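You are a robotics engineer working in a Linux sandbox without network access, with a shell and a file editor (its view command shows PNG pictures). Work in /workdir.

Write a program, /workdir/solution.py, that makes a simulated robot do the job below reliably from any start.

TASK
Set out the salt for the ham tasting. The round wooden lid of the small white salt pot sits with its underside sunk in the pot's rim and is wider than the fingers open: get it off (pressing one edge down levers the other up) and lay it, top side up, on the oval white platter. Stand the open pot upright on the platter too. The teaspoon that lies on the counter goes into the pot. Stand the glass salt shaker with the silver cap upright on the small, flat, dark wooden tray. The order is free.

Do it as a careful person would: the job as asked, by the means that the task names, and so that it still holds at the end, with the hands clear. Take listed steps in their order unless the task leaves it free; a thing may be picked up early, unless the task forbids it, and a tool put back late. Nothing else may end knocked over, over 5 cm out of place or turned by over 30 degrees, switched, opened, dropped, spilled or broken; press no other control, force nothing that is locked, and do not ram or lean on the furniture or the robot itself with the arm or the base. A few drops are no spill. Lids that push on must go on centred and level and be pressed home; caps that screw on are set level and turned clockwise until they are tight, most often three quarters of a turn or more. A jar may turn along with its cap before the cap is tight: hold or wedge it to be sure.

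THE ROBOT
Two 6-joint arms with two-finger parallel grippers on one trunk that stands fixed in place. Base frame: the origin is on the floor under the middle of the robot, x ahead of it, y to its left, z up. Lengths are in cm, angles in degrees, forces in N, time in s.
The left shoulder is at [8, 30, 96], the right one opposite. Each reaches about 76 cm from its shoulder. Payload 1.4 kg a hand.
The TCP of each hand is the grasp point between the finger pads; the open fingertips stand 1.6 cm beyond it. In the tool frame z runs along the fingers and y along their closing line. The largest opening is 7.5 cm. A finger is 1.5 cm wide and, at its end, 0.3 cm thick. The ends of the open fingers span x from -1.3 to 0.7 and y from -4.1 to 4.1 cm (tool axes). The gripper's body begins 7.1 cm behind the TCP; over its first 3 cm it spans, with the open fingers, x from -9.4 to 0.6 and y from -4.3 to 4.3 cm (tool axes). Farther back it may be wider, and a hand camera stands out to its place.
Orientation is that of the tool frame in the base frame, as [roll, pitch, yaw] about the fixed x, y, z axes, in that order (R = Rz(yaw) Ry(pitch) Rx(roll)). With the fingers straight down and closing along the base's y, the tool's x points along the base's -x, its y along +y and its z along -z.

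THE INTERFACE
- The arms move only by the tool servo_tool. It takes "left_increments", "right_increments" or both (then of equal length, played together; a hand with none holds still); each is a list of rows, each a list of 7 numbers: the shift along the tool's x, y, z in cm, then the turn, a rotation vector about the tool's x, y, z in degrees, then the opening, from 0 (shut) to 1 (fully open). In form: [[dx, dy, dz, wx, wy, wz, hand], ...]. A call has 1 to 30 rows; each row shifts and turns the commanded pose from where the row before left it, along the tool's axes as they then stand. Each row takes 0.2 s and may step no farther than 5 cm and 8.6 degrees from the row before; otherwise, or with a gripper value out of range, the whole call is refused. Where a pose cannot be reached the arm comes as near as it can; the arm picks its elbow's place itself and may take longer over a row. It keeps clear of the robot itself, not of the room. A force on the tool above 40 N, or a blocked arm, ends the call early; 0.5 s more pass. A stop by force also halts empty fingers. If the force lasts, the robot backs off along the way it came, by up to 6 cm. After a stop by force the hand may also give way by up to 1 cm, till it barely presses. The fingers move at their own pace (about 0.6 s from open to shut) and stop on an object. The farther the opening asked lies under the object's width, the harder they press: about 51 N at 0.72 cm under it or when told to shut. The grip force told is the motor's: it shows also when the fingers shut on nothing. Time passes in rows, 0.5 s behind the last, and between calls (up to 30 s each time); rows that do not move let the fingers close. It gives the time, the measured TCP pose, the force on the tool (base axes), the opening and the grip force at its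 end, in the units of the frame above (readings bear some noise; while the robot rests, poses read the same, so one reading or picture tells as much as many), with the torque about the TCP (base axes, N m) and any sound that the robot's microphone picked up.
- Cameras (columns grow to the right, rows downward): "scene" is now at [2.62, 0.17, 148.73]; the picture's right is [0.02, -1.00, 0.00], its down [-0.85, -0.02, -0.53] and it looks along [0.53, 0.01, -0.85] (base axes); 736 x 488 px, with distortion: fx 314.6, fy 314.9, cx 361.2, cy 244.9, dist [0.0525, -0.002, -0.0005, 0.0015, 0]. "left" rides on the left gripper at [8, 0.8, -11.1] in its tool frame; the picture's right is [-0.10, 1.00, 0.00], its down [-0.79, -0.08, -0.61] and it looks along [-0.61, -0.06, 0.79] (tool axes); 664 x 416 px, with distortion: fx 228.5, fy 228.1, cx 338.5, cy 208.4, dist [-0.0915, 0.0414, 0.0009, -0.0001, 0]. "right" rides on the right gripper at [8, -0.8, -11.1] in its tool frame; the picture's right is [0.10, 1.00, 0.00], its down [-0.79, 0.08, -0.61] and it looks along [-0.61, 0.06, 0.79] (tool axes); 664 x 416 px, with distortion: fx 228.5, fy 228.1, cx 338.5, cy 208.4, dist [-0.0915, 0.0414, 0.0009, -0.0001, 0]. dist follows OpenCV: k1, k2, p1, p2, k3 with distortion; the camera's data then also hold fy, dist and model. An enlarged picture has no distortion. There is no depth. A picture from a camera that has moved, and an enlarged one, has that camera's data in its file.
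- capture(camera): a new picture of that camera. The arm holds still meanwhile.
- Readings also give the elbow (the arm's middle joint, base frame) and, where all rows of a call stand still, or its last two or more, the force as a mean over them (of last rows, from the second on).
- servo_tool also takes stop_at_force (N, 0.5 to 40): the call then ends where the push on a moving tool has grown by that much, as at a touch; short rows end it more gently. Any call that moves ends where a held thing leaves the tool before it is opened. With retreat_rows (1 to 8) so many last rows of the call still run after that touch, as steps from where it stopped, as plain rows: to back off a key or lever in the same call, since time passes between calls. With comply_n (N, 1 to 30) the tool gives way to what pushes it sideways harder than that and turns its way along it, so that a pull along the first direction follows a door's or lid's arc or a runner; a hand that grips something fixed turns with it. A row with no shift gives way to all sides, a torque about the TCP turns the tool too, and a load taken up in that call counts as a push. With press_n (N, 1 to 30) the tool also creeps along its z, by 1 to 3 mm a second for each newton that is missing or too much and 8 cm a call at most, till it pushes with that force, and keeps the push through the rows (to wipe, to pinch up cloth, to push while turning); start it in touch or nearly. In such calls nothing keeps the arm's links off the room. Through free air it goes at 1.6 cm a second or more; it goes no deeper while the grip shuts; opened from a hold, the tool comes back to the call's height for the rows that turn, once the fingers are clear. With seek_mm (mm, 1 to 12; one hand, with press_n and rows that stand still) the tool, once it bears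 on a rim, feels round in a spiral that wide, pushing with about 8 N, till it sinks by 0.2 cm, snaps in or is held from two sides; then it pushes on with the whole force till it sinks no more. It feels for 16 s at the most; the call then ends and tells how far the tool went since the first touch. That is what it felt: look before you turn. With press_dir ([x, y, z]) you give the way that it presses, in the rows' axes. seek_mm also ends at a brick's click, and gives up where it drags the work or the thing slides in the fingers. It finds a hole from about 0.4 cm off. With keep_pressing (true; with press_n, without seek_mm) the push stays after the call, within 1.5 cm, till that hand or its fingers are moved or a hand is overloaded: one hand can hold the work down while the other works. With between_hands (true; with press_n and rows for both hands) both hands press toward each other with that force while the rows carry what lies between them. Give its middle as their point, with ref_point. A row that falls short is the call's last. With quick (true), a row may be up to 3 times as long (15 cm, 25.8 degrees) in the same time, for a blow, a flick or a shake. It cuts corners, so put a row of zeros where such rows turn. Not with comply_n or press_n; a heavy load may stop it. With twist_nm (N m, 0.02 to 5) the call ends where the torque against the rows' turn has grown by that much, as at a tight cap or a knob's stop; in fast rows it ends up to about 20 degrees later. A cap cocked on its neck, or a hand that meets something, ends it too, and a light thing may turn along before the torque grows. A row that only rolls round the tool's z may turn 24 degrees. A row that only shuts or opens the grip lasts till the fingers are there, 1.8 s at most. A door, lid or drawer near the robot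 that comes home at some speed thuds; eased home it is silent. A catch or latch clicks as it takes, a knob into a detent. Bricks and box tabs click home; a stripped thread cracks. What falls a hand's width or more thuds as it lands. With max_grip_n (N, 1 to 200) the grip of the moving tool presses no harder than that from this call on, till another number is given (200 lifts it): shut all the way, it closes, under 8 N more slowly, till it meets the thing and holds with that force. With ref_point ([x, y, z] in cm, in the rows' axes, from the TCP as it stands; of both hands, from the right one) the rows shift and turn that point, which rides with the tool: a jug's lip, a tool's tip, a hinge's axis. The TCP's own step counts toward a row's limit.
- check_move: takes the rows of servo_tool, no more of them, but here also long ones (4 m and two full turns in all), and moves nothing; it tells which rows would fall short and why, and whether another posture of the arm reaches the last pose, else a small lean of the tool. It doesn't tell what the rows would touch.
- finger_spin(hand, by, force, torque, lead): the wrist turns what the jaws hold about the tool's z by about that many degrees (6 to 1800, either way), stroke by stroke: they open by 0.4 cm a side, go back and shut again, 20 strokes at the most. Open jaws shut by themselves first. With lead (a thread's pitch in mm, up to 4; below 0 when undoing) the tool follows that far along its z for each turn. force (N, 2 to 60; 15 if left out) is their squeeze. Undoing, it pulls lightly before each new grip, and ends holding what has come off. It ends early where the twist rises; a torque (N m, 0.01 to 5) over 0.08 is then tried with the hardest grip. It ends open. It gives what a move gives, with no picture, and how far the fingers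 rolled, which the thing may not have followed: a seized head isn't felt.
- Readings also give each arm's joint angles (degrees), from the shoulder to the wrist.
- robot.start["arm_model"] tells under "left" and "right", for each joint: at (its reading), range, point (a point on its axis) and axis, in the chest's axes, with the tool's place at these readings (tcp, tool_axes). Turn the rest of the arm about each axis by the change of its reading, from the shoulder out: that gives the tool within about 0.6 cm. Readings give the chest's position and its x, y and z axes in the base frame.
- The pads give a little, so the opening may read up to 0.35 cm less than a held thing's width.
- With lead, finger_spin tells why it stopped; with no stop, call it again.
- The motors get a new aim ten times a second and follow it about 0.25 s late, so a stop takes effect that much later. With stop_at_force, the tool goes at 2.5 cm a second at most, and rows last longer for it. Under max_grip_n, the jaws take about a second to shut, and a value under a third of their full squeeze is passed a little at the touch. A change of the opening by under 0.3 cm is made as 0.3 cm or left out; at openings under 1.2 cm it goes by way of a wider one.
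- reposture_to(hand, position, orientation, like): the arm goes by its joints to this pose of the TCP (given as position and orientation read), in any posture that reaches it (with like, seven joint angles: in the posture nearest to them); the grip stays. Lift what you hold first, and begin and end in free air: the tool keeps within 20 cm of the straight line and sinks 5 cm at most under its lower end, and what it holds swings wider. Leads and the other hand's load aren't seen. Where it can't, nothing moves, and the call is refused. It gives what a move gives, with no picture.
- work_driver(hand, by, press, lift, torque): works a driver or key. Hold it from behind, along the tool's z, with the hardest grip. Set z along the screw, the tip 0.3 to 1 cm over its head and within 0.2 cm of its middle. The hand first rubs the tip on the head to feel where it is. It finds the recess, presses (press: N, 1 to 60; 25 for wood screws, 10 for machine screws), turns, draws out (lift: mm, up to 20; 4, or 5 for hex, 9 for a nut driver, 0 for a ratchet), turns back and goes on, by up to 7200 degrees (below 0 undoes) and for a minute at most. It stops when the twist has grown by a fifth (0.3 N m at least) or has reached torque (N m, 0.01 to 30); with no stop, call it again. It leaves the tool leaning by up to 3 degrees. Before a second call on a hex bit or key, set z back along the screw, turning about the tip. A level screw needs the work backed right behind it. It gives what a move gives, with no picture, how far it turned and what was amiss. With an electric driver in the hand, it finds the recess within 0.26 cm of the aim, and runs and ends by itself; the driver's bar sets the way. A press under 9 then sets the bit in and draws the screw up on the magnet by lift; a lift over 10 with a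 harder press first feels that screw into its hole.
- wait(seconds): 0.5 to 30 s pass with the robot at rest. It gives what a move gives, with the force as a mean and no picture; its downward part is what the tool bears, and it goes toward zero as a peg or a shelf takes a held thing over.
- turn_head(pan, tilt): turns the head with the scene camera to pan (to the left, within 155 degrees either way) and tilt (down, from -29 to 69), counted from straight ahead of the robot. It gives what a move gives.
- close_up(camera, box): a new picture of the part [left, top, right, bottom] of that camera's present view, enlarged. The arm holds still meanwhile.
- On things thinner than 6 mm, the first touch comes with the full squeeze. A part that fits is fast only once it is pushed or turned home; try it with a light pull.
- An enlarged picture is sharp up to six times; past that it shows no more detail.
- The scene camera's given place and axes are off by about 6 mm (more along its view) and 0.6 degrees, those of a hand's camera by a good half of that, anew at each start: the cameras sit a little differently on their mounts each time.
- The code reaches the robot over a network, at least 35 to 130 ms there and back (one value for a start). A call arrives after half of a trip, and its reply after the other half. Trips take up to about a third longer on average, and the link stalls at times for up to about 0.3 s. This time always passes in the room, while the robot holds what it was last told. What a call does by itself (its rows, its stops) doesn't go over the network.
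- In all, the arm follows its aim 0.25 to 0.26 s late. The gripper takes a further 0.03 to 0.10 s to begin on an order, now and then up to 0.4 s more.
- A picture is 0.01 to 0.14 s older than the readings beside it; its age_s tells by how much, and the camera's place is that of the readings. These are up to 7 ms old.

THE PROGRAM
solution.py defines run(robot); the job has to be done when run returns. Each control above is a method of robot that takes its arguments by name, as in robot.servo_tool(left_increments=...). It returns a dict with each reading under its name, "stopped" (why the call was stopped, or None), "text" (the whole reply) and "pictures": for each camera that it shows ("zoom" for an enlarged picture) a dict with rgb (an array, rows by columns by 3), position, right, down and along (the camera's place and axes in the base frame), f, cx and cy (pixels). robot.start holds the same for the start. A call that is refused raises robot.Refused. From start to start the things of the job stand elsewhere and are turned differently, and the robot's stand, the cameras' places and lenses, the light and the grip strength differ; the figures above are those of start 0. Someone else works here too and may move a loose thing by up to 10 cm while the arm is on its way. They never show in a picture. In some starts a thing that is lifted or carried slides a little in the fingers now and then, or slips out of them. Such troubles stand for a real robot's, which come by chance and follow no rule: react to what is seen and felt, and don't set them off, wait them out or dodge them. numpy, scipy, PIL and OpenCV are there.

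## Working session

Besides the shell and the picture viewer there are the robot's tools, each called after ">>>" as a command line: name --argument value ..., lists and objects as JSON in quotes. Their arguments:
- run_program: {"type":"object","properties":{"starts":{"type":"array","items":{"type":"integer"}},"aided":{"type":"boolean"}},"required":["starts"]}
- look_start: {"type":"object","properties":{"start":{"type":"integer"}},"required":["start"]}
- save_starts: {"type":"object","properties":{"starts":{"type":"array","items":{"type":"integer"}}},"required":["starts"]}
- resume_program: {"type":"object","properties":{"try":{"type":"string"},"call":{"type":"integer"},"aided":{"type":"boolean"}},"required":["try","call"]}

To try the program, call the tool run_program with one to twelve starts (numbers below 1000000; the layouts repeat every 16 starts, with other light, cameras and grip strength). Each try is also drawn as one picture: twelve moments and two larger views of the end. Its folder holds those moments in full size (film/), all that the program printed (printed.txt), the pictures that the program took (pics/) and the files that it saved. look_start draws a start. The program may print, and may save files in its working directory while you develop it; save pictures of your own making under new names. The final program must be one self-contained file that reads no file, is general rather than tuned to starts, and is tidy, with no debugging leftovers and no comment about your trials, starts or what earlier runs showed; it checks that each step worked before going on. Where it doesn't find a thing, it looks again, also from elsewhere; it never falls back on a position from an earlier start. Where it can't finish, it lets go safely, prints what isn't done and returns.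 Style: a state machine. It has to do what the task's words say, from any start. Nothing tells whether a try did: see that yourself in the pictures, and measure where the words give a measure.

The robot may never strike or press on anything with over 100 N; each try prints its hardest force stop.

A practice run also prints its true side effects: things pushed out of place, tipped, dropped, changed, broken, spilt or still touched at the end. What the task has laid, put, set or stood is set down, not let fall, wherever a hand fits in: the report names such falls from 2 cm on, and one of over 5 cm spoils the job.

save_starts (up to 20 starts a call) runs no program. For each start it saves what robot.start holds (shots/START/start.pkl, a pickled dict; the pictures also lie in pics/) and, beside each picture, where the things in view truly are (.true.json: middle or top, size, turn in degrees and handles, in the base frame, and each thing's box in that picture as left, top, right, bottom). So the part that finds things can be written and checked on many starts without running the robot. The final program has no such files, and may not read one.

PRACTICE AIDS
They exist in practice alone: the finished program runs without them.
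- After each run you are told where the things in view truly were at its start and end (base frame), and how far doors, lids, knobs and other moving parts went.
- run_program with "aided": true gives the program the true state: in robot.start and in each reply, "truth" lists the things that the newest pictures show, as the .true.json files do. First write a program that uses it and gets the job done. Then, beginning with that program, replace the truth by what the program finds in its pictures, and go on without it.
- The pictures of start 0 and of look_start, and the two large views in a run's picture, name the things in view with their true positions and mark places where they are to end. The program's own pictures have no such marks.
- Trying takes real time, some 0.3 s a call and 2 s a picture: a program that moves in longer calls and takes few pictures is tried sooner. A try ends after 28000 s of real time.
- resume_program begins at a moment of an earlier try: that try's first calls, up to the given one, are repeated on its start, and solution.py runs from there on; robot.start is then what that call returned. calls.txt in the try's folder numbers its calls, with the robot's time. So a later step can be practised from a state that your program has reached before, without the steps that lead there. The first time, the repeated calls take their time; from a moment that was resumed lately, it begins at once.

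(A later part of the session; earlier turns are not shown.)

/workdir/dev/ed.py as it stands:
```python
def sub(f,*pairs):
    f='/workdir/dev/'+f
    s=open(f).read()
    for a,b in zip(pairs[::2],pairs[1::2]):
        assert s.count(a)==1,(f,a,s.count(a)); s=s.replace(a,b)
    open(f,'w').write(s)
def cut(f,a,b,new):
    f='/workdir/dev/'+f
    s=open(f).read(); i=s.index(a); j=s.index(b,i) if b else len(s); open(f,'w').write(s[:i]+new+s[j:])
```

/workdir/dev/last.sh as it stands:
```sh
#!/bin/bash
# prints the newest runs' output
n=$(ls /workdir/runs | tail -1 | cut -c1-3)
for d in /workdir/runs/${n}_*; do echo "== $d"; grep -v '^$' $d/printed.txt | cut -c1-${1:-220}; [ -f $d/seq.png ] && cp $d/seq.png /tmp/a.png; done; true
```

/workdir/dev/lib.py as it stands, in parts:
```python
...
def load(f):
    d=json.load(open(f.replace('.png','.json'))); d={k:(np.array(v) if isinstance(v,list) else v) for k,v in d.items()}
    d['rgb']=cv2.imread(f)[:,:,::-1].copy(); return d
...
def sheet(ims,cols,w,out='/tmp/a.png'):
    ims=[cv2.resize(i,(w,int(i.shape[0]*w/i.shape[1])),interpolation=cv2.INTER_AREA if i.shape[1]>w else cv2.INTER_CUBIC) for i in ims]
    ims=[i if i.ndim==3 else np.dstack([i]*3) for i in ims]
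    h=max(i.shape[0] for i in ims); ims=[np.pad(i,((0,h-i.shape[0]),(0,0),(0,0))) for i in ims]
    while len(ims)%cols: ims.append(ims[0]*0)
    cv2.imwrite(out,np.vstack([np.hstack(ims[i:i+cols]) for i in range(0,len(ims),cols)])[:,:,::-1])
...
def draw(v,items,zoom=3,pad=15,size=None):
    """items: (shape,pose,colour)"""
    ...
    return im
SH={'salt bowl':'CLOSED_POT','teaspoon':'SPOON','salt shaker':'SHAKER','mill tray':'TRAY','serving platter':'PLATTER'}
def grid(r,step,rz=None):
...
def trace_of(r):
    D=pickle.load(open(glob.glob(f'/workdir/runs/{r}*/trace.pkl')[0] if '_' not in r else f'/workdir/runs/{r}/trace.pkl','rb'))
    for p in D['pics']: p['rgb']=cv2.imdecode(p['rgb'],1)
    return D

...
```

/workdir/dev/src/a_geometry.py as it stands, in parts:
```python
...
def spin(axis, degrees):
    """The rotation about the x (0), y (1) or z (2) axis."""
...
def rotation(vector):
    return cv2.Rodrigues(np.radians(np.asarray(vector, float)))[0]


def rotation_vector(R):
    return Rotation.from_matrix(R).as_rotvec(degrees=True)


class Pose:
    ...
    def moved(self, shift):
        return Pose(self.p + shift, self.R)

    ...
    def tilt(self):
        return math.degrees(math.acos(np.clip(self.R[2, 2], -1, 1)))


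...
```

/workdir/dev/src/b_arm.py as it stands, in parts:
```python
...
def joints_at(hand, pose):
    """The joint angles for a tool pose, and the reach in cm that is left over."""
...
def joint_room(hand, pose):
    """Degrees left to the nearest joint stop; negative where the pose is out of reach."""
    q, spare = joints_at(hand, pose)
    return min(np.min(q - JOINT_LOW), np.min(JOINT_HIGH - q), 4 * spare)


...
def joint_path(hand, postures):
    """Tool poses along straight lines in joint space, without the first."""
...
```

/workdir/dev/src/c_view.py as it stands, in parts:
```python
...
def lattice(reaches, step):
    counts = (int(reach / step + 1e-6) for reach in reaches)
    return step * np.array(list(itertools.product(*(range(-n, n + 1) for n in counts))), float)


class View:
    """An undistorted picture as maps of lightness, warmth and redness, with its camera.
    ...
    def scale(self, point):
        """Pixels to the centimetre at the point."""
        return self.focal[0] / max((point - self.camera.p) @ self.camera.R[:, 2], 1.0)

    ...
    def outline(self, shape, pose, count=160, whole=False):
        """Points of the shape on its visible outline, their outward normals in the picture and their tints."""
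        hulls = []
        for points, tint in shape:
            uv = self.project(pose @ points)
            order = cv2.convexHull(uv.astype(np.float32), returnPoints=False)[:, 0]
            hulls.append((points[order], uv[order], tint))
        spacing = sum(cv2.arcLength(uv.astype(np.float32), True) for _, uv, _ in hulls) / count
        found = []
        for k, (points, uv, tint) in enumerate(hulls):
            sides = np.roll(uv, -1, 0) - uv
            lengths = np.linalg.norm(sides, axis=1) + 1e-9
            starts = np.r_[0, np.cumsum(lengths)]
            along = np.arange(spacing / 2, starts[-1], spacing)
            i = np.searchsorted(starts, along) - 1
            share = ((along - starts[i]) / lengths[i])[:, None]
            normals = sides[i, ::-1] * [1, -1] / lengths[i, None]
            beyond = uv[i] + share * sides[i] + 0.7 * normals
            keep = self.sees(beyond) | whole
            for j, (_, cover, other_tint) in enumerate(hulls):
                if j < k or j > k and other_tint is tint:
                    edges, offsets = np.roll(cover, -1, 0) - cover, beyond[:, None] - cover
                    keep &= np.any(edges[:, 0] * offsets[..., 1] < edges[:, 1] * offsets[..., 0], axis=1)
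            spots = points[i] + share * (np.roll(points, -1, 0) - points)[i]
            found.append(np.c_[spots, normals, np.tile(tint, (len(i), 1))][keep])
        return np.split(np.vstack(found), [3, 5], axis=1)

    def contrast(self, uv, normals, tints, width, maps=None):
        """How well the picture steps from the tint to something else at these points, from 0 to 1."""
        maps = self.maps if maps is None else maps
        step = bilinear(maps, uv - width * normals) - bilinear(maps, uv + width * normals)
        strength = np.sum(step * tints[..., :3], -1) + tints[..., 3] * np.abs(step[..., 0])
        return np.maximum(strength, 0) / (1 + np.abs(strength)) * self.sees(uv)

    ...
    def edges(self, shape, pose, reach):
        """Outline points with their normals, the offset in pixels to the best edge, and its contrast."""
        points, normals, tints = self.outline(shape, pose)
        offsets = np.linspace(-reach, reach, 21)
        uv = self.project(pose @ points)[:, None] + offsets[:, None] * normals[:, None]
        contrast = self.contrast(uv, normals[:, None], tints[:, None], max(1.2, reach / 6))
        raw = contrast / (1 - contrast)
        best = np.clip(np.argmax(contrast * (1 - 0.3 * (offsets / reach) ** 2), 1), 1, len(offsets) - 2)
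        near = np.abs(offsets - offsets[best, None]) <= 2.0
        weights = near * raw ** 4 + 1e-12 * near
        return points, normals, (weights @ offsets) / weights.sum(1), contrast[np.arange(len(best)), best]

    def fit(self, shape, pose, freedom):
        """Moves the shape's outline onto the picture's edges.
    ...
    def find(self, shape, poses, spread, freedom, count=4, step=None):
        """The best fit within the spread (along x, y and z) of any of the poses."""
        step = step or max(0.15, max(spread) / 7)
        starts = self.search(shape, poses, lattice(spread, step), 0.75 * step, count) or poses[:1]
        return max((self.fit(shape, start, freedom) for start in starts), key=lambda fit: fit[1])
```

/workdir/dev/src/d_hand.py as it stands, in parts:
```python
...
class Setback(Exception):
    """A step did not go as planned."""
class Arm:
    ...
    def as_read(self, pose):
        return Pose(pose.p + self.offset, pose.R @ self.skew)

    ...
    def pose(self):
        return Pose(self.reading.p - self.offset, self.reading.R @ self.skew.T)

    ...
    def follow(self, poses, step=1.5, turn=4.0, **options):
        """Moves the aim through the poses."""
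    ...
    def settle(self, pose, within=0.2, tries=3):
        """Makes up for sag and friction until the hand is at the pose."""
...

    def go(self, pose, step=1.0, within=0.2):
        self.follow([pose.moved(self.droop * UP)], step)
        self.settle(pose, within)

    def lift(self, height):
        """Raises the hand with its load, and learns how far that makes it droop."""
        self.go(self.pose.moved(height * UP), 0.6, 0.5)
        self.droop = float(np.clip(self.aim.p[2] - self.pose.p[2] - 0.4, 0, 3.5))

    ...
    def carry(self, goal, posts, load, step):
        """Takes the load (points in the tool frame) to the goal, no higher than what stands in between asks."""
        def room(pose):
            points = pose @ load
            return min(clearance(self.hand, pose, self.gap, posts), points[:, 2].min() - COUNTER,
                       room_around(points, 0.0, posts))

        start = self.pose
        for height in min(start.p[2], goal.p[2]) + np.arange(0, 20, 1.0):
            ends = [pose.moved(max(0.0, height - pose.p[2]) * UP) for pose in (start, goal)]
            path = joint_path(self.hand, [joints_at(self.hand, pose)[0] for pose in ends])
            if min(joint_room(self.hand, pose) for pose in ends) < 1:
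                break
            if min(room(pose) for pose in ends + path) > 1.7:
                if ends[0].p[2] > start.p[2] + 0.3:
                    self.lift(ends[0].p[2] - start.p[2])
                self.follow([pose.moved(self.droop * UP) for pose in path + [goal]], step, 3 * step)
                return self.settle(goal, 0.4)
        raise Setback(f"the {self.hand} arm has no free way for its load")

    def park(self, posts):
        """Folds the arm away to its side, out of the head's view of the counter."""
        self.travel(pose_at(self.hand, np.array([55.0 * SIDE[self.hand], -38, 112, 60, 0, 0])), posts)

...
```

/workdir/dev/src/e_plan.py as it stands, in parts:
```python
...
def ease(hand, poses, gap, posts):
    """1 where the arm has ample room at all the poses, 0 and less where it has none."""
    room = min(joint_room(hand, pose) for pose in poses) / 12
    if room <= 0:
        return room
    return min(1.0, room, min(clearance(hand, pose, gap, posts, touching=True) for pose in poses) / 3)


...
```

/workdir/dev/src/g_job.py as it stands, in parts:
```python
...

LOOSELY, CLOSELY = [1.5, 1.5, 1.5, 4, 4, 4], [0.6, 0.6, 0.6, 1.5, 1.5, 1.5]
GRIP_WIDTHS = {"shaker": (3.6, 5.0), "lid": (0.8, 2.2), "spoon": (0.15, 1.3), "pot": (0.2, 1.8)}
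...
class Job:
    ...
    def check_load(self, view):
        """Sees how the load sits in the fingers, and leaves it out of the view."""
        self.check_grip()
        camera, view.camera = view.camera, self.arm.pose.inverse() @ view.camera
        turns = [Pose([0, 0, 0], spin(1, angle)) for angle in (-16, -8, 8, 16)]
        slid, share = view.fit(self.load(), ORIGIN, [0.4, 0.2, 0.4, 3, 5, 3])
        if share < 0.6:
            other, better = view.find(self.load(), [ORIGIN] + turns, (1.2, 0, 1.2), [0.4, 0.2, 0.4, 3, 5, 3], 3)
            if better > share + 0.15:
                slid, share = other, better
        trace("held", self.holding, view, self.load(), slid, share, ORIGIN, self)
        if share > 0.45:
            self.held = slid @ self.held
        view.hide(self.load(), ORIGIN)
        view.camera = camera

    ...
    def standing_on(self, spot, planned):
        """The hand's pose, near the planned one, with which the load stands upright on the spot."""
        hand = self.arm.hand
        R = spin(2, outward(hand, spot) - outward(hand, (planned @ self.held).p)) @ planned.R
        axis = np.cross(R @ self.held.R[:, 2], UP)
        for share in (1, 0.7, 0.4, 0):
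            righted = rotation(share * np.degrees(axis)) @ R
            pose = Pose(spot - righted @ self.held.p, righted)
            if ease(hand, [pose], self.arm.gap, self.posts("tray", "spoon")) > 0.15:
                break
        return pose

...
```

```bash
cd /workdir/dev; ./last.sh 200
```

```text
== /workdir/runs/018_start32
survey t14 c9 plat 0.98 shak 0.89 open 0.42- pot 0.91 spoo 0.98 tray 0.86 | err 1.3 0.9 0.7 1.2 0.9/0 1.2
      bowl [50.  27.6 93. ] t0 |  lid [50.  27.6 96.4] t0 | poon [44.4  5.5 90.7] t0 | aker [ 44.8 -12.3  96.1] t0 | tray [ 50.5 -24.   90.4] t0 | tter [69.5 10.6 91.4] t0
  sight shaker t44 c11 q0.77 d [-0.73  1.3  -0.16] rot [ 3.  3. -0.] gap 7.49 aker [ 44.8 -12.3  96.1] t0
  sight shaker t48 c16 q0.68 d [-0.17 -0.05  0.06] rot [-0.  0.  0.] gap 7.49 aker [ 44.8 -12.3  96.1] t0
  held shaker t57 c24 q0.85 d [0.14 0.02 0.23] rot [-0. -0.  0.] gap 4.42 -> [ 44.9 -12.9  98.3] t2 aker [ 44.7 -12.3  98.5] t2
  held shaker t62 c29 q0.83 d [ 0.16 -0.07 -0.31] rot [-0. -2.  0.] gap 4.42 -> [ 46.5 -25.4  99.7] t0 aker [ 46.5 -24.8  99.9] t2
  sight tray t62 c29 q0.60 d [ 0.38  0.15 -0.18] rot [-1.  0. -0.] gap 4.42 tray [ 50.5 -24.   90.4] t0
survey t84 c44 plat 1.00 shak 0.87 open 0.42- pot 0.92 spoo 0.98 tray 0.86 | err 1.3 0.9 1.2 1.2 0.9/0 1.2
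      bowl [50.  27.6 93. ] t0 |  lid [50.  27.6 96.4] t0 | poon [44.4  5.5 90.7] t0 | aker [ 51.7 -24.   97. ] t0 | tray [ 50.5 -24.   90.4] t0 | tter [69.5 10.6 91.4] t0
  sight pot t95 c46 q0.99 d [-0.74  0.37  1.63] rot [ 1. -2.  0.] gap 4.00 bowl [50.  27.6 93. ] t0
  sight pot t98 c50 q0.97 d [-0.08  0.17  0.07] rot [ 0. -0.  0.] gap 4.00 bowl [50.  27.6 93. ] t0
  held lid t114 c62 q0.67 d [0.04 0.06 0.1 ] rot [ 1.  0. -1.] gap 1.53 -> [ 51.8  26.7 100.2] t18  lid [ 51.4  27.4 100. ] t19
  held lid t121 c65 q0.87 d [-1.29 -0.02  0.82] rot [-0. 15.  0.] gap 1.53 -> [66.1  3.6 96.4] t18  lid [65.3  4.7 96.4] t19
  sight platter t121 c65 q0.26 d [-0.19  0.46  0.7 ] rot [-0. -0. -1.] gap 1.53 tter [69.5 10.6 91.4] t0
  held lid t139 c70 q0.85 d [-0.   -0.01 -0.03] rot [ 0. -0. -0.] gap 1.53 -> [65.5  4.  96.6] t18  lid [64.7  5.1 96.6] t19
  sight platter t139 c70 q0.33 d [-0.11 -0.41  0.47] rot [-1. -1.  1.] gap 1.53 tter [69.5 10.6 91.4] t0
survey t163 c84 plat 0.97 shak 0.87 open 0.31- pot 0.29- lid 0.24- spoo 0.98 tray 0.82 plat 0.99 shak 0.85 pot 0.93 dipp 0.59- lid 0.78 spoo 0.98 tray 0.84 | err 1.2 0.9 1.3 1.3 0.9/0 1.2
      bowl [50.7 27.6 93. ] t0 |  lid [68.9  3.1 91.7] t3 | poon [44.4  5.5 90.7] t0 | aker [ 51.7 -24.   97. ] t0 | tray [ 50.5 -24.   90.4] t0 | tter [69.5 10.6 91.4] t0
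  sight spoon t176 c86 q0.98 d [-0.52 -0.44  0.59] rot [-1. -1. -1.] gap 3.02 poon [44.4  5.5 90.7] t0
  sight spoon t180 c91 q0.99 d [0.03 0.16 0.14] rot [ 0. -0. -0.] gap 3.02 poon [44.4  5.5 90.7] t0
  held spoon t193 c104 q1.00 d [ 0.08  0.01 -0.07] rot [-0.  0.  1.] gap 0.57 -> [45.   5.  92.5] t1 poon [44.4  5.5 92.5] t1
  held spoon t199 c107 q0.72 d [-0.11  0.1   0.13] rot [-0. -1. -0.] gap 0.60 -> [ 51.5  25.8 102.5] t40 poon [ 50.9  25.9 103.1] t41
  sight pot t199 c107 q0.93 d [-0.25  0.81 -0.17] rot [ 1. -0. -0.] gap 0.60 bowl [50.7 27.6 93. ] t0
survey t220 c120 plat 0.99 shak 0.87 pot 0.89 dipp 0.75 lid 0.80 spoo 0.48- tray 0.83 | err 1.2 0.9 1.3 1.3 1.5/-0 1.2
      bowl [50.7 27.6 93. ] t0 |  lid [68.9  3.1 91.7] t3 | poon [51.  30.5 95. ] t29 | aker [ 51.7 -24.   97. ] t0 | tray [ 50.5 -24.   90.4] t0 | tter [69.5 10.6 91.4] t0
  sight pot t239 c122 q0.90 d [-0.17  0.36  1.15] rot [-0. -3. -0.] gap 3.59 bowl [50.7 27.6 93. ] t0
  sight pot t243 c127 q0.89 d [0.11 0.23 0.07] rot [-0. -0. -0.] gap 3.59 bowl [50.7 27.6 93. ] t0
  held pot t257 c141 q0.72 d [ 0.09 -0.06  0.02] rot [-0. -1. -0.] gap 0.91 -> [51.5 26.5 95.4] t2 bowl [50.8 27.1 95.1] t5
  held pot t263 c146 q0.44 d [-0.01  0.05  0.05] rot [ 0. -2. -0.] gap 0.91 -> [61.6 18.5 97.1] t3 bowl [60.7 19.4 96.7] t8
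  sight platter t263 c146 q0.91 d [-0.04 -0.26  0.29] rot [ 2. -1.  0.] gap 0.91 tter [69.5 10.6 91.4] t0
survey t292 c166 plat 0.99 shak 0.88 pot 0.80 dipp 0.62 lid 0.80 spoo 0.36- tray 0.83 | err 1.2 0.9 1.3 1.3 1.5/-0 1.3
      bowl [68.1 15.1 93.6] t0 |  lid [68.9  3.2 91.7] t3 | poon [69.8 17.  95.5] t29 | aker [ 51.7 -24.   97. ] t0 | tray [ 50.5 -24.   90.4] t0 | tter [69.5 10.6 91.4] t0
The salt is set out.
== /workdir/runs/018_start33
survey t17 c11 plat 1.00 shak 0.98 open 0.42- pot 0.94 spoo 0.98 tray 0.91 | err 0.5 0.5 0.3 0.4 0.4/-0 0.4
      bowl [50.  34.8 93. ] t0 |  lid [50.  34.8 96.4] t0 | poon [46.4 15.5 90.7] t0 | aker [47.8  3.4 96.1] t0 | tray [ 49.4 -15.9  90.4] t0 | tter [69.5 17.8 91.4] t0
  sight shaker t45 c14 q0.62 d [-1.    1.03  0.43] rot [3. 2. 0.] gap 7.50 aker [47.8  3.4 96.1] t0
  sight shaker t50 c19 q0.55 d [-0.02 -0.16  0.15] rot [ 0.  0. -0.] gap 7.50 aker [47.8  3.4 96.1] t0
  held shaker t58 c27 q0.75 d [ 0.12 -0.07  0.07] rot [-0. -1.  0.] gap 4.32 -> [47.8  3.1 98.3] t1 aker [47.8  3.3 98.5] t2
  held shaker t63 c30 q0.84 d [ 0.11 -0.05 -0.06] rot [-0. -2.  0.] gap 4.32 -> [ 45.5 -17.7  99.1] t1 aker [ 45.5 -17.4  99.4] t3
  sight tray t63 c30 q0.91 d [ 0.32  0.3  -0.19] rot [-1. -0. -1.] gap 4.32 tray [ 49.4 -15.9  90.4] t0
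survey t86 c44 plat 1.00 shak 0.96 open 0.42- pot 0.94 spoo 0.99 tray 0.94 | err 0.5 0.5 0.9 0.4 0.4/-0 0.4
      bowl [50.  34.8 93. ] t0 |  lid [50.  34.8 96.4] t0 | poon [46.4 15.5 90.7] t0 | aker [ 49.9 -15.8  97. ] t0 | tray [ 49.4 -15.9  90.4] t0 | tter [69.5 17.8 91.4] t0
  sight pot t93 c46 q1.00 d [-0.24  0.56 -0.58] rot [-1.  1.  0.] gap 4.00 bowl [50.  34.8 93. ] t0
  sight pot t97 c51 q1.00 d [ 0.03  0.04 -0.03] rot [ 0. -0. -0.] gap 4.00 bowl [50.  34.8 93. ] t0
  held lid t113 c63 q0.93 d [-0.13  0.08  0.25] rot [ 0. -2. -1.] gap 1.53 -> [ 51.5  34.4 100.3] t17  lid [ 51.1  35.  100.1] t19
  held lid t120 c66 q0.54 d [-0.04  0.02  0.22] rot [-1. -0.  0.] gap 1.53 -> [65.4 11.  97. ] t16  lid [64.9 11.9 96.8] t18
  sight platter t120 c66 q0.24 d [-0.28 -0.23  0.13] rot [-1. -1.  1.] gap 1.53 tter [69.5 17.8 91.4] t0
  held lid t136 c72 q0.54 d [-0.01  0.01  0.11] rot [-0. -0. -0.] gap 1.53 -> [65.4 11.1 97.1] t15  lid [64.7 12.1 96.9] t18
  sight platter t136 c72 q0.27 d [-0.27 -0.09  0.1 ] rot [-1. -1.  0.] gap 1.53 tter [69.5 17.8 91.4] t0
survey t161 c87 plat 1.00 shak 0.96 open 0.33- pot 0.26- lid 0.19- spoo 0.99 tray 0.93 plat 1.00 shak 0.96 pot 0.92 dipp 0.50- lid 0.81 spoo 0.98 tray 0.91 | err 0.5 0.5 0.9 0.6 0.4/-0 0.4
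      bowl [50.3 34.8 93. ] t0 |  lid [69.  11.  91.7] t3 | poon [46.4 15.5 90.7] t0 | aker [ 49.9 -15.8  97. ] t0 | tray [ 49.4 -15.9  90.4] t0 | tter [69.4 17.9 91.4] t0
  sight spoon t170 c89 q0.99 d [-0.28  0.56 -0.08] rot [ 3. -1.  3.] gap 3.00 poon [46.4 15.5 90.7] t0
  sight spoon t173 c92 q0.97 d [0.06 0.03 0.26] rot [ 0. -0. -0.] gap 3.00 poon [46.4 15.5 90.7] t0
  held spoon t187 c105 q0.92 d [0.03 0.03 0.08] rot [-0. -0. -1.] gap 0.59 -> [46.8 15.2 92.8] t0 poon [46.4 15.5 92.8] t0
  held spoon t196 c110 q0.59 d [0.12 0.11 0.17] rot [-0. -2. -0.] gap 0.58 -> [ 50.2  34.7 102.7] t43 poon [ 49.4  34.8 103. ] t40
  sight pot t196 c110 q0.60 d [ 0.48  0.37 -0.04] rot [ 0. -2. -0.] gap 0.58 bowl [50.3 34.8 93. ] t0
survey t214 c122 plat 1.00 shak 0.94 pot 0.90 dipp 0.78 lid 0.81 spoo 0.46- tray 0.90 | err 0.5 0.5 0.9 0.6 0.7/1 0.4
      bowl [50.3 34.8 93. ] t0 |  lid [69.  11.  91.7] t3 | poon [53.2 34.8 95. ] t29 | aker [ 49.9 -15.8  97. ] t0 | tray [ 49.4 -15.9  90.4] t0 | tter [69.4 17.9 91.4] t0
  sight pot t229 c124 q0.99 d [-0.38  0.48 -0.31] rot [ 0.  0. -0.] gap 3.56 bowl [50.3 34.8 93. ] t0
  sight pot t233 c129 q0.97 d [-0.01  0.02  0.1 ] rot [0. 0. 0.] gap 3.56 bowl [50.3 34.8 93. ] t0
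  held pot t248 c143 q0.75 d [ 0.19 -0.23  0.18] rot [ 1.  5. -2.] gap 0.95 -> [50.7 34.1 95.2] t8 bowl [50.6 34.4 95.1] t5
  held pot t258 c150 q0.55 d [-0.4  -0.16  0.07] rot [ -0. -14.  -0.] gap 0.93 -> [62.2 27.5 97.5] t11 bowl [61.6 28.4 97.4] t7
  sight platter t258 c150 q0.76 d [ 0.14 -0.2  -0.35] rot [-1.  1. -0.] gap 0.93 tter [69.4 17.9 91.4] t0
stand_pot: the left arm has no free way for its load
  setback t258 c150 tcp [58.46 24.06 98.94] lag [ 1.21 -0.27  2.31] gap 0.93 bowl [61.6 28.4 97.4] t7
survey t287 c168 plat 1.00 shak 0.97 pot 0.91 dipp 0.79 lid 0.82 spoo 0.50- tray 0.92 | err 0.5 0.5 0.9 0.6 1.0/1 0.4
      bowl [50.8 34.3 93. ] t0 |  lid [69.  11.  91.7] t3 | poon [53.5 34.3 94.9] t30 | aker [ 49.9 -15.8  97. ] t0 | tray [ 49.4 -15.9  90.4] t0 | tter [69.4 17.9 91.4] t0
  sight pot t302 c170 q0.99 d [-0.41  0.42 -0.27] rot [ 0.  0. -0.] gap 3.60 bowl [50.8 34.3 93. ] t0
  sight pot t306 c175 q0.98 d [ 0.   -0.05  0.09] rot [ 0.  0. -0.] gap 3.60 bowl [50.8 34.3 93. ] t0
  held pot t319 c187 q0.80 d [ 0.13 -0.19  0.09] rot [ 1.  5. -1.] gap 0.93 -> [51.1 33.8 95.1] t8 bowl [51.  34.  95.1] t3
  held pot t330 c195 q0.67 d [-0.15 -0.1  -0.29] rot [ 2. -7. -1.] gap 0.92 -> [61.9 28.  97.7] t6 bowl [61.6 28.3 97.7] t5
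  sight platter t330 c195 q0.76 d [ 0.32  0.21 -0.43] rot [-1.  1. -1.] gap 0.92 tter [69.4 17.9 91.4] t0
survey t357 c210 plat 0.94 shak 0.96 pot 0.82 dipp 0.62 lid 0.81 spoo 0.48- tray 0.91 | err 0.5 0.5 0.9 0.6 1.5/-8 0.5
      bowl [69.4 24.1 93.6] t0 |  lid [69.  11.  91.7] t3 | poon [71.  22.  95.4] t30 | aker [ 49.9 -15.8  97. ] t0 | tray [ 49.4 -15.9  90.4] t0 | tter [69.4 17.9 91.4] t0
The salt is set out.
```

View /tmp/a.png

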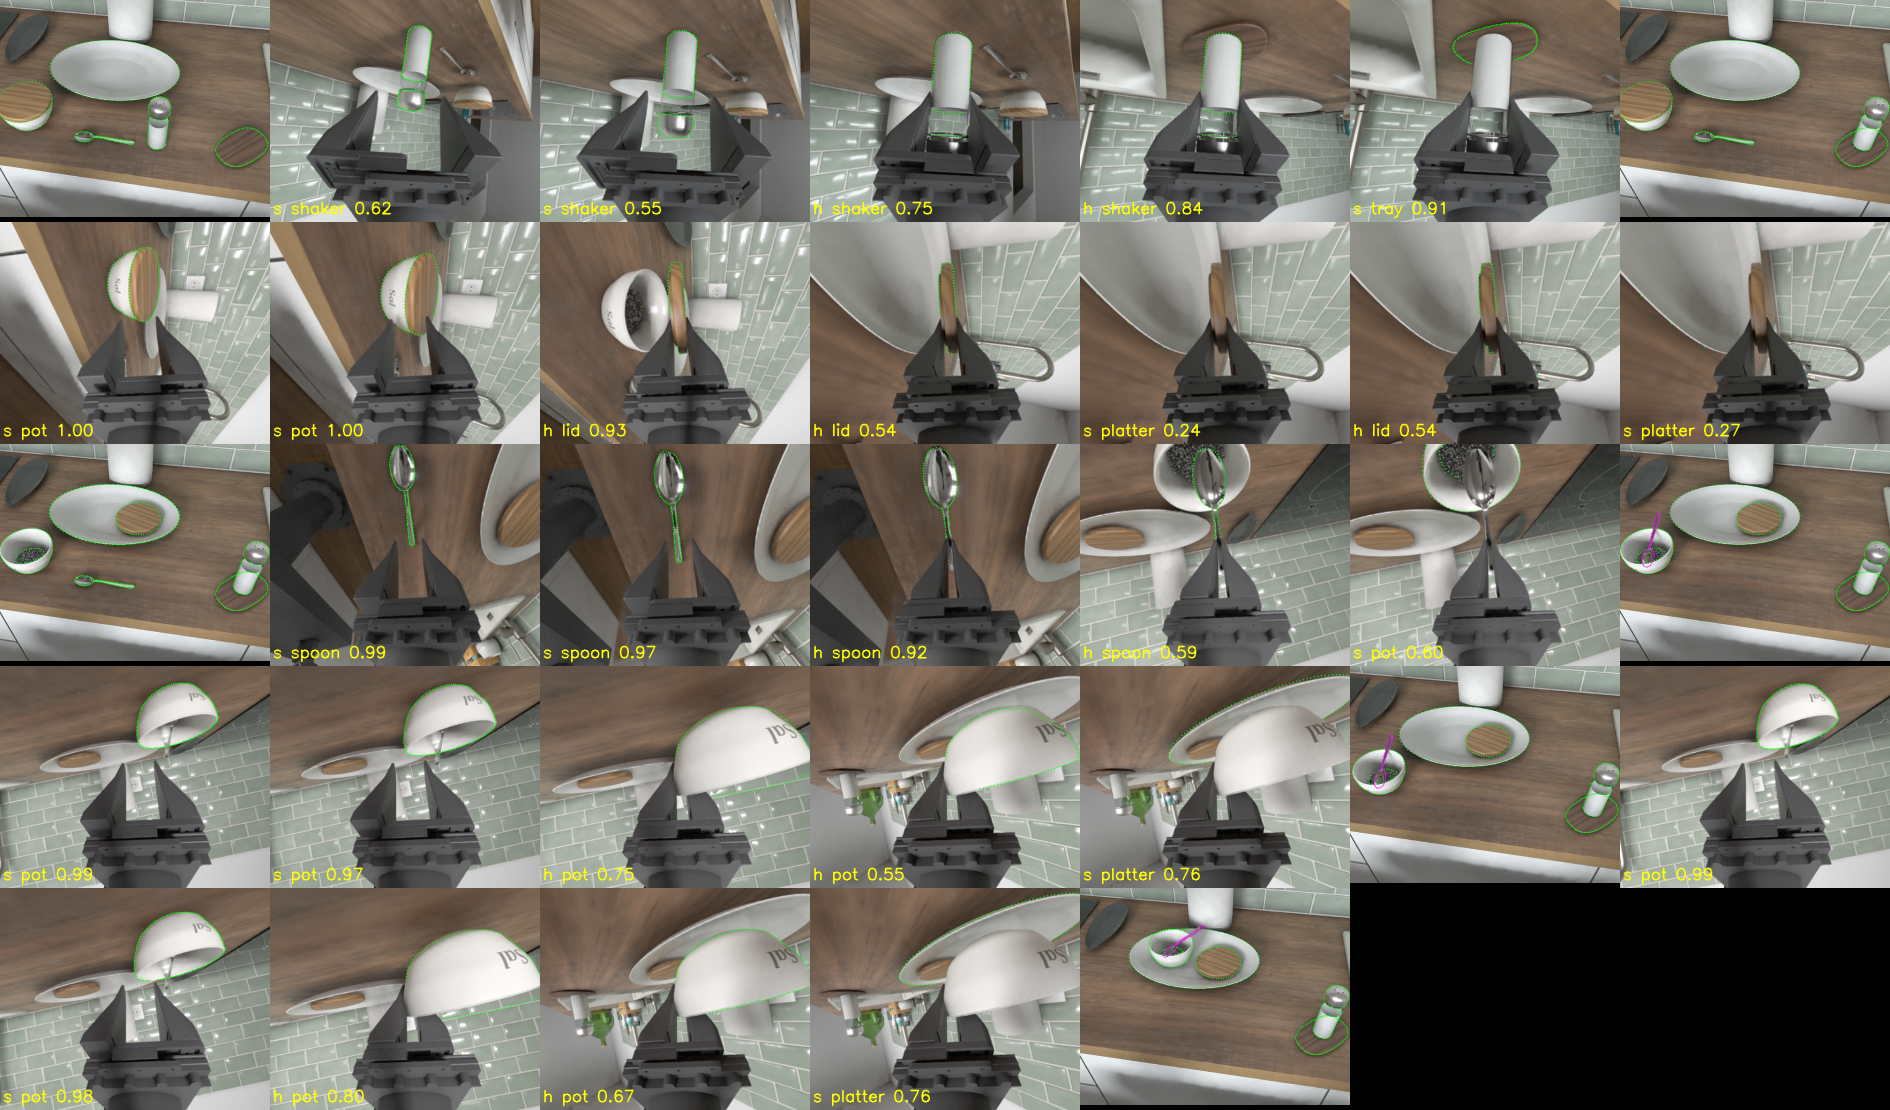

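```bash
cd /workdir/dev; python - <<'E'
from ed import *
sub('src/c_view.py','spacing = sum(cv2.arcLength(uv.astype(np.float32), True) for _, uv, _ in hulls) / count','spacing = min(900.0, sum(cv2.arcLength(uv.astype(np.float32), True) for _, uv, _ in hulls)) / count')
cut('src/d_hand.py','        start = self.pose\n        for height','    def park','''        start, ways = self.pose, []
        for height in min(start.p[2], goal.p[2]) + np.arange(0, 20, 0.5):
            ends = [pose.moved(max(0.0, height - pose.p[2]) * UP) for pose in (start, goal)]
            if ways and min(joint_room(self.hand, pose) for pose in ends) < 1:
                break
            path = joint_path(self.hand, [joints_at(self.hand, pose)[0] for pose in ends])
            ways.append((min(room(pose) for pose in ends + path), ends[0].p[2] - start.p[2], path))
            if ways[-1][0] > 1.7:
                break
        spare, rise, path = max(ways, key=lambda way: way[0] - 0.01 * way[1])
        if spare < 0.3:
            raise Setback(f"the {self.hand} arm has no free way for its load")
        if rise > 0.3:
            self.lift(rise)
        self.follow([self.raised(pose) for pose in path + [goal]], step, 3 * step)
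        self.settle(goal, 0.4)

''')
sub('src/d_hand.py','''    def go(self, pose, step=1.0, within=0.2):
        self.follow([pose.moved(self.droop * UP)], step)''','''    def raised(self, pose):
        """The aim that makes up for the load's droop, as far as the arm reaches."""
        aims = (pose.moved(share * self.droop * UP) for share in (1, 0.8, 0.6, 0.3))
        return next((aim for aim in aims if joint_room(self.hand, self.as_read(aim)) > 0.5), pose)

    def go(self, pose, step=1.0, within=0.2):
        self.follow([self.raised(pose)], step)''')
sub('src/g_job.py','''        turns = [Pose([0, 0, 0], spin(1, angle)) for angle in (-16, -8, 8, 16)]
        slid, share = view.fit(self.load(), ORIGIN, [0.4, 0.2, 0.4, 3, 5, 3])
        if share < 0.6:
            other, better = view.find(self.load(), [ORIGIN] + turns, (1.2, 0, 1.2), [0.4, 0.2, 0.4, 3, 5, 3], 3)
            if better > share + 0.15:
                slid, share = other, better
''','''        slid, share = view.fit(self.load(), ORIGIN, SNUGLY)
        if share < 0.8 and self.holding != "lid":
            turns = [Pose([0, 0, 0], rotation(turn)) for turn in lattice((5, 15, 5), 5)]
            other, better = view.find(self.load(), turns, (0.9, 0, 0.9), SNUGLY, 4, 0.3)
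            if better > share + 0.15:
                slid, share = other, better
''','LOOSELY, CLOSELY = [1.5, 1.5, 1.5, 4, 4, 4], [0.6, 0.6, 0.6, 1.5, 1.5, 1.5]','LOOSELY, CLOSELY, SNUGLY = [1.5, 1.5, 1.5, 4, 4, 4], [0.6, 0.6, 0.6, 1.5, 1.5, 1.5], [0.4, 0.2, 0.4, 3, 5, 3]',
'''            if ease(hand, [pose], self.arm.gap,''','''            if ease(hand, [pose, pose.moved(5 * UP)], self.arm.gap,''')
E
cat > v5.py <<'E'
from lib import *
def views(run):
    D=trace_of(run)
    for r in D['recs']:
        if r['tag']=='survey': continue
        v=View(D['pics'][r['pic']]); v.camera=Pose(*r['camera']); v.usable=np.unpackbits(r['usable'])[:v.usable.size].reshape(v.usable.shape).astype(np.float32)
        yield r,v
if __name__=='__main__':
  ims=[]
  for run in ('018_start32','018_start33'):
    for r,v in views(run):
        K=Pose(*r['known'])
        if r['name']=='platter':
            p,s=v.find(PLATTER,[K],[2.8]*3,LOOSELY); print(run,'platter %.2f'%s,p.p-K.p,rotation_vector(p.R@K.R.T)); ims.append(draw(v,[(PLATTER,p,(0,255,0))],size=400))
        if r['tag']=='held' and r['name']=='pot':
            sh=r['shape']; a,s=v.fit(sh,ORIGIN,SNUGLY); b,s2=v.find(sh,[Pose([0,0,0],rotation(t)) for t in lattice((5,15,5),5)],(.9,0,.9),SNUGLY,4,.3)
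            H=Pose(*r['tcp']); print(run,'pot %.2f %.2f'%(s,s2),b.p,rotation_vector(b.R),'tilt %.0f %.0f'%((H@a@Pose(*r['held'])).tilt(),(H@b@Pose(*r['held'])).tilt()),r['T']['salt bowl']['tilt']); ims.append(draw(v,[(sh,b,(0,255,0))],size=400))
  sheet(ims,5,360)
E
python v5.py
```

```text
018_start32 platter 0.28 [-0.07 -0.18  0.49] [ 0.11 -1.16  1.09]
018_start32 platter 0.29 [-0.06 -0.23  0.47] [-0.03 -1.25  0.77]
018_start32 pot 0.72 0.90 [ 0.01 -0.01 -0.38] [ 5.59 -4.04 -1.19] tilt 2 5 5
018_start32 pot 0.44 0.56 [-0.5  -0.05 -0.35] [ -1.2  -10.38  -3.68] tilt 3 8 8
018_start32 platter 0.91 [-0.04 -0.26  0.29] [ 1.55 -1.19  0.06]
018_start33 platter 0.27 [-0.22 -0.25  0.13] [-1.13 -1.09  0.25]
018_start33 platter 0.29 [-0.22 -0.25  0.14] [-1.14 -1.1   0.28]
018_start33 pot 0.75 0.86 [-0.19 -0.04  0.31] [ 3.22 -0.1  -3.72] tilt 8 6 5
018_start33 pot 0.40 0.66 [-0.74 -0.09  0.43] [-1.47 -5.18 -5.71] tilt 4 8 7
018_start33 platter 0.76 [ 0.14 -0.2  -0.35] [-0.59  0.62 -0.21]
018_start33 pot 0.80 0.86 [-0.15  0.01  0.38] [ 1.7   0.68 -2.48] tilt 8 5 3
018_start33 pot 0.47 0.63 [-0.36 -0.12  0.2 ] [ 0.52 -5.08 -1.25] tilt 3 5 5
018_start33 platter 0.76 [ 0.32  0.21 -0.43] [-0.6   1.03 -1.23]
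```

View /tmp/a.png

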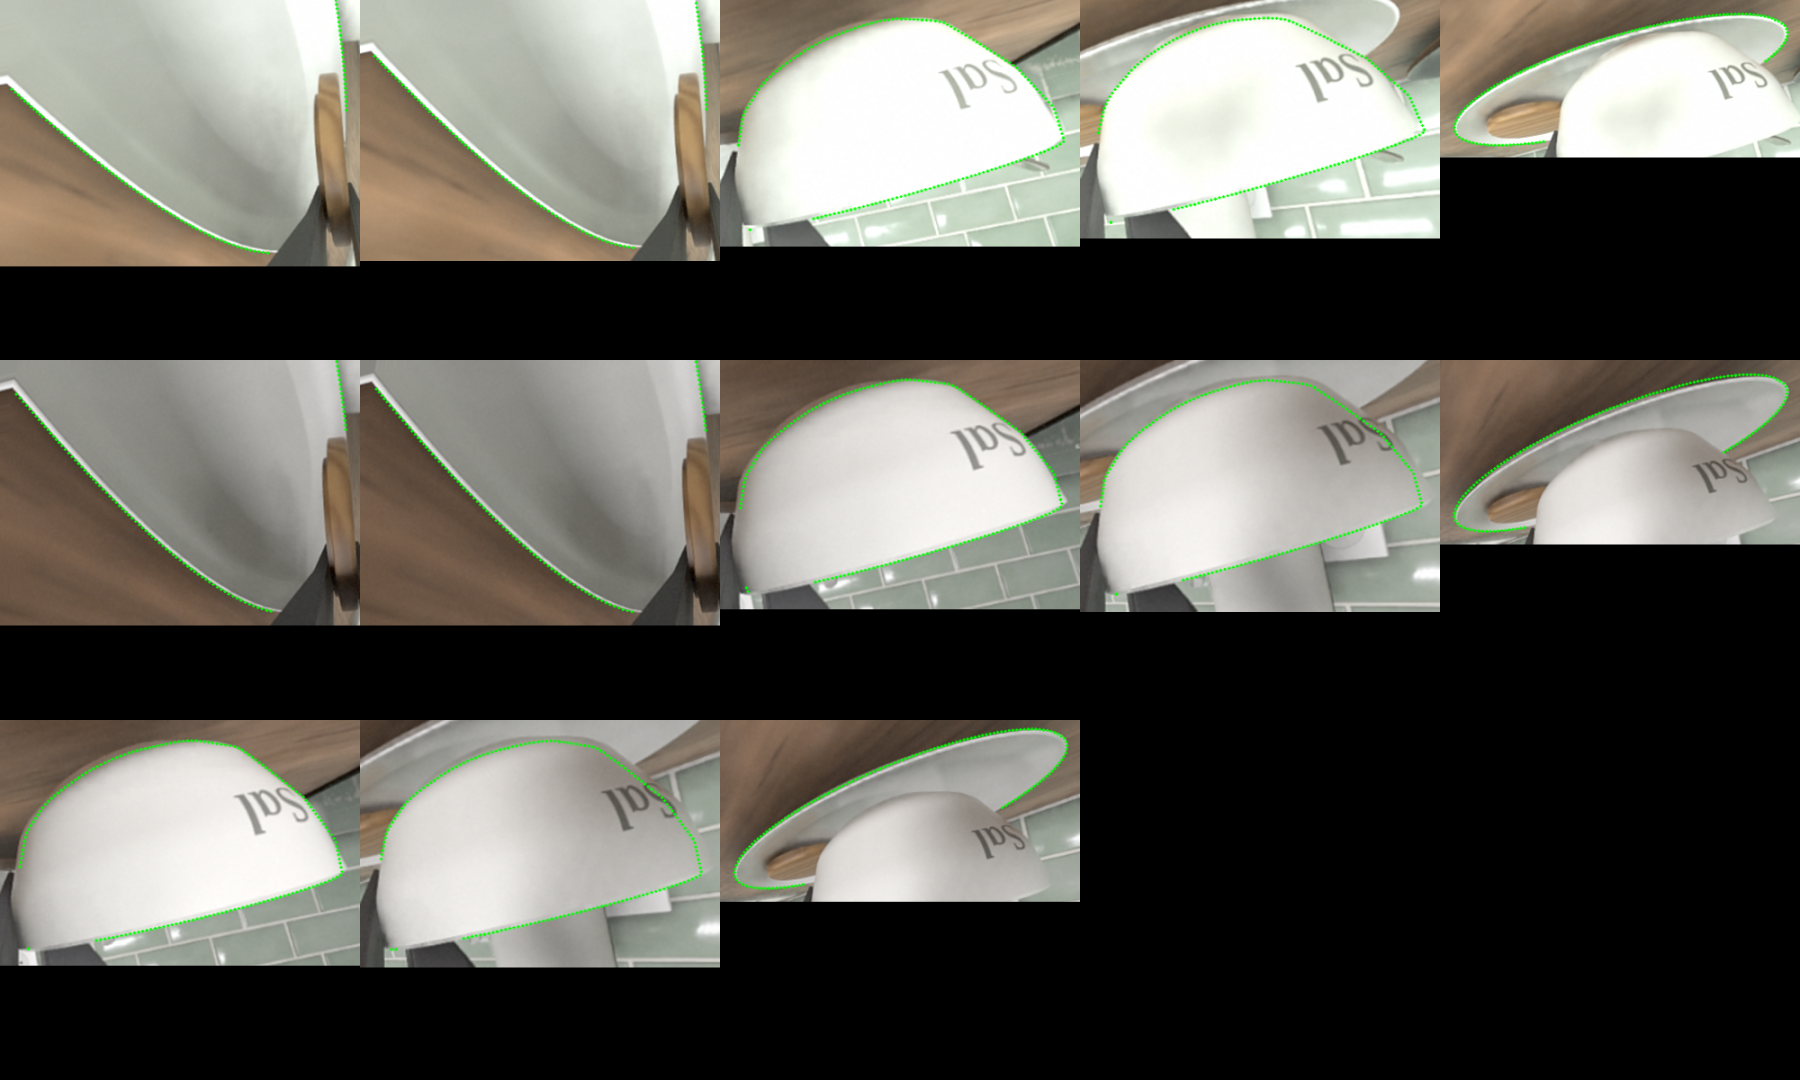

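```bash
cd /workdir/dev; python - <<'E'
from ed import *
sub('src/c_view.py','''        """Outline points with their normals, the offset in pixels to the best edge, and its contrast."""
        points, normals, tints = self.outline(shape, pose)
''','''        """Outline points with their normals, the offset to the best edge, and its contrast.

        Offsets count in pixels, or in coarser steps where the thing is very near.
        """
        points, normals, tints = self.outline(shape, pose)
        coarse = np.clip(self.scale(pose @ points) / 15, 1, 3)[:, None]
        normals = normals * coarse
''','return points, normals, (weights @ offsets)','return points, normals / coarse ** 2, (weights @ offsets)',
'return self.focal[0] / max((point - self.camera.p) @ self.camera.R[:, 2], 1.0)','return self.focal[0] / np.maximum((point - self.camera.p) @ self.camera.R[:, 2], 1.0)')
E
python v5.py
```

```text
018_start32 platter 0.28 [-0.04 -0.19  0.43] [-0.34 -1.22  0.62]
018_start32 platter 0.29 [-0.07 -0.19  0.48] [-0.18 -1.15  0.58]
018_start32 pot 0.88 0.93 [ 0.02  0.02 -0.35] [ 5.58 -4.02 -0.93] tilt 3 4 5
018_start32 pot 0.78 0.66 [-0.51 -0.05 -0.38] [ -1.03 -10.22  -3.75] tilt 4 8 8
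018_start32 platter 1.00 [-0.05 -0.27  0.29] [ 1.56 -1.19  0.23]
018_start33 platter 0.28 [-0.21 -0.38  0.11] [-1.32 -1.09  0.62]
018_start33 platter 0.29 [-0.2  -0.38  0.12] [-1.32 -1.12  0.61]
018_start33 pot 0.80 0.87 [-0.37  0.01  0.57] [ 0.4   0.38 -5.74] tilt 7 6 5
018_start33 pot 0.61 0.70 [-0.72 -0.09  0.5 ] [-1.32 -4.92 -5.29] tilt 5 7 7
018_start33 platter 0.99 [ 0.13 -0.18 -0.35] [-0.56  0.85 -0.32]
018_start33 pot 0.87 0.87 [-0.14  0.02  0.4 ] [ 1.59  0.55 -2.26] tilt 4 5 3
018_start33 pot 0.52 0.66 [-0.33 -0.12  0.31] [ 0.36 -4.71 -0.53] tilt 3 4 5
018_start33 platter 0.80 [ 0.31  0.21 -0.42] [-0.58  1.01 -1.02]
```

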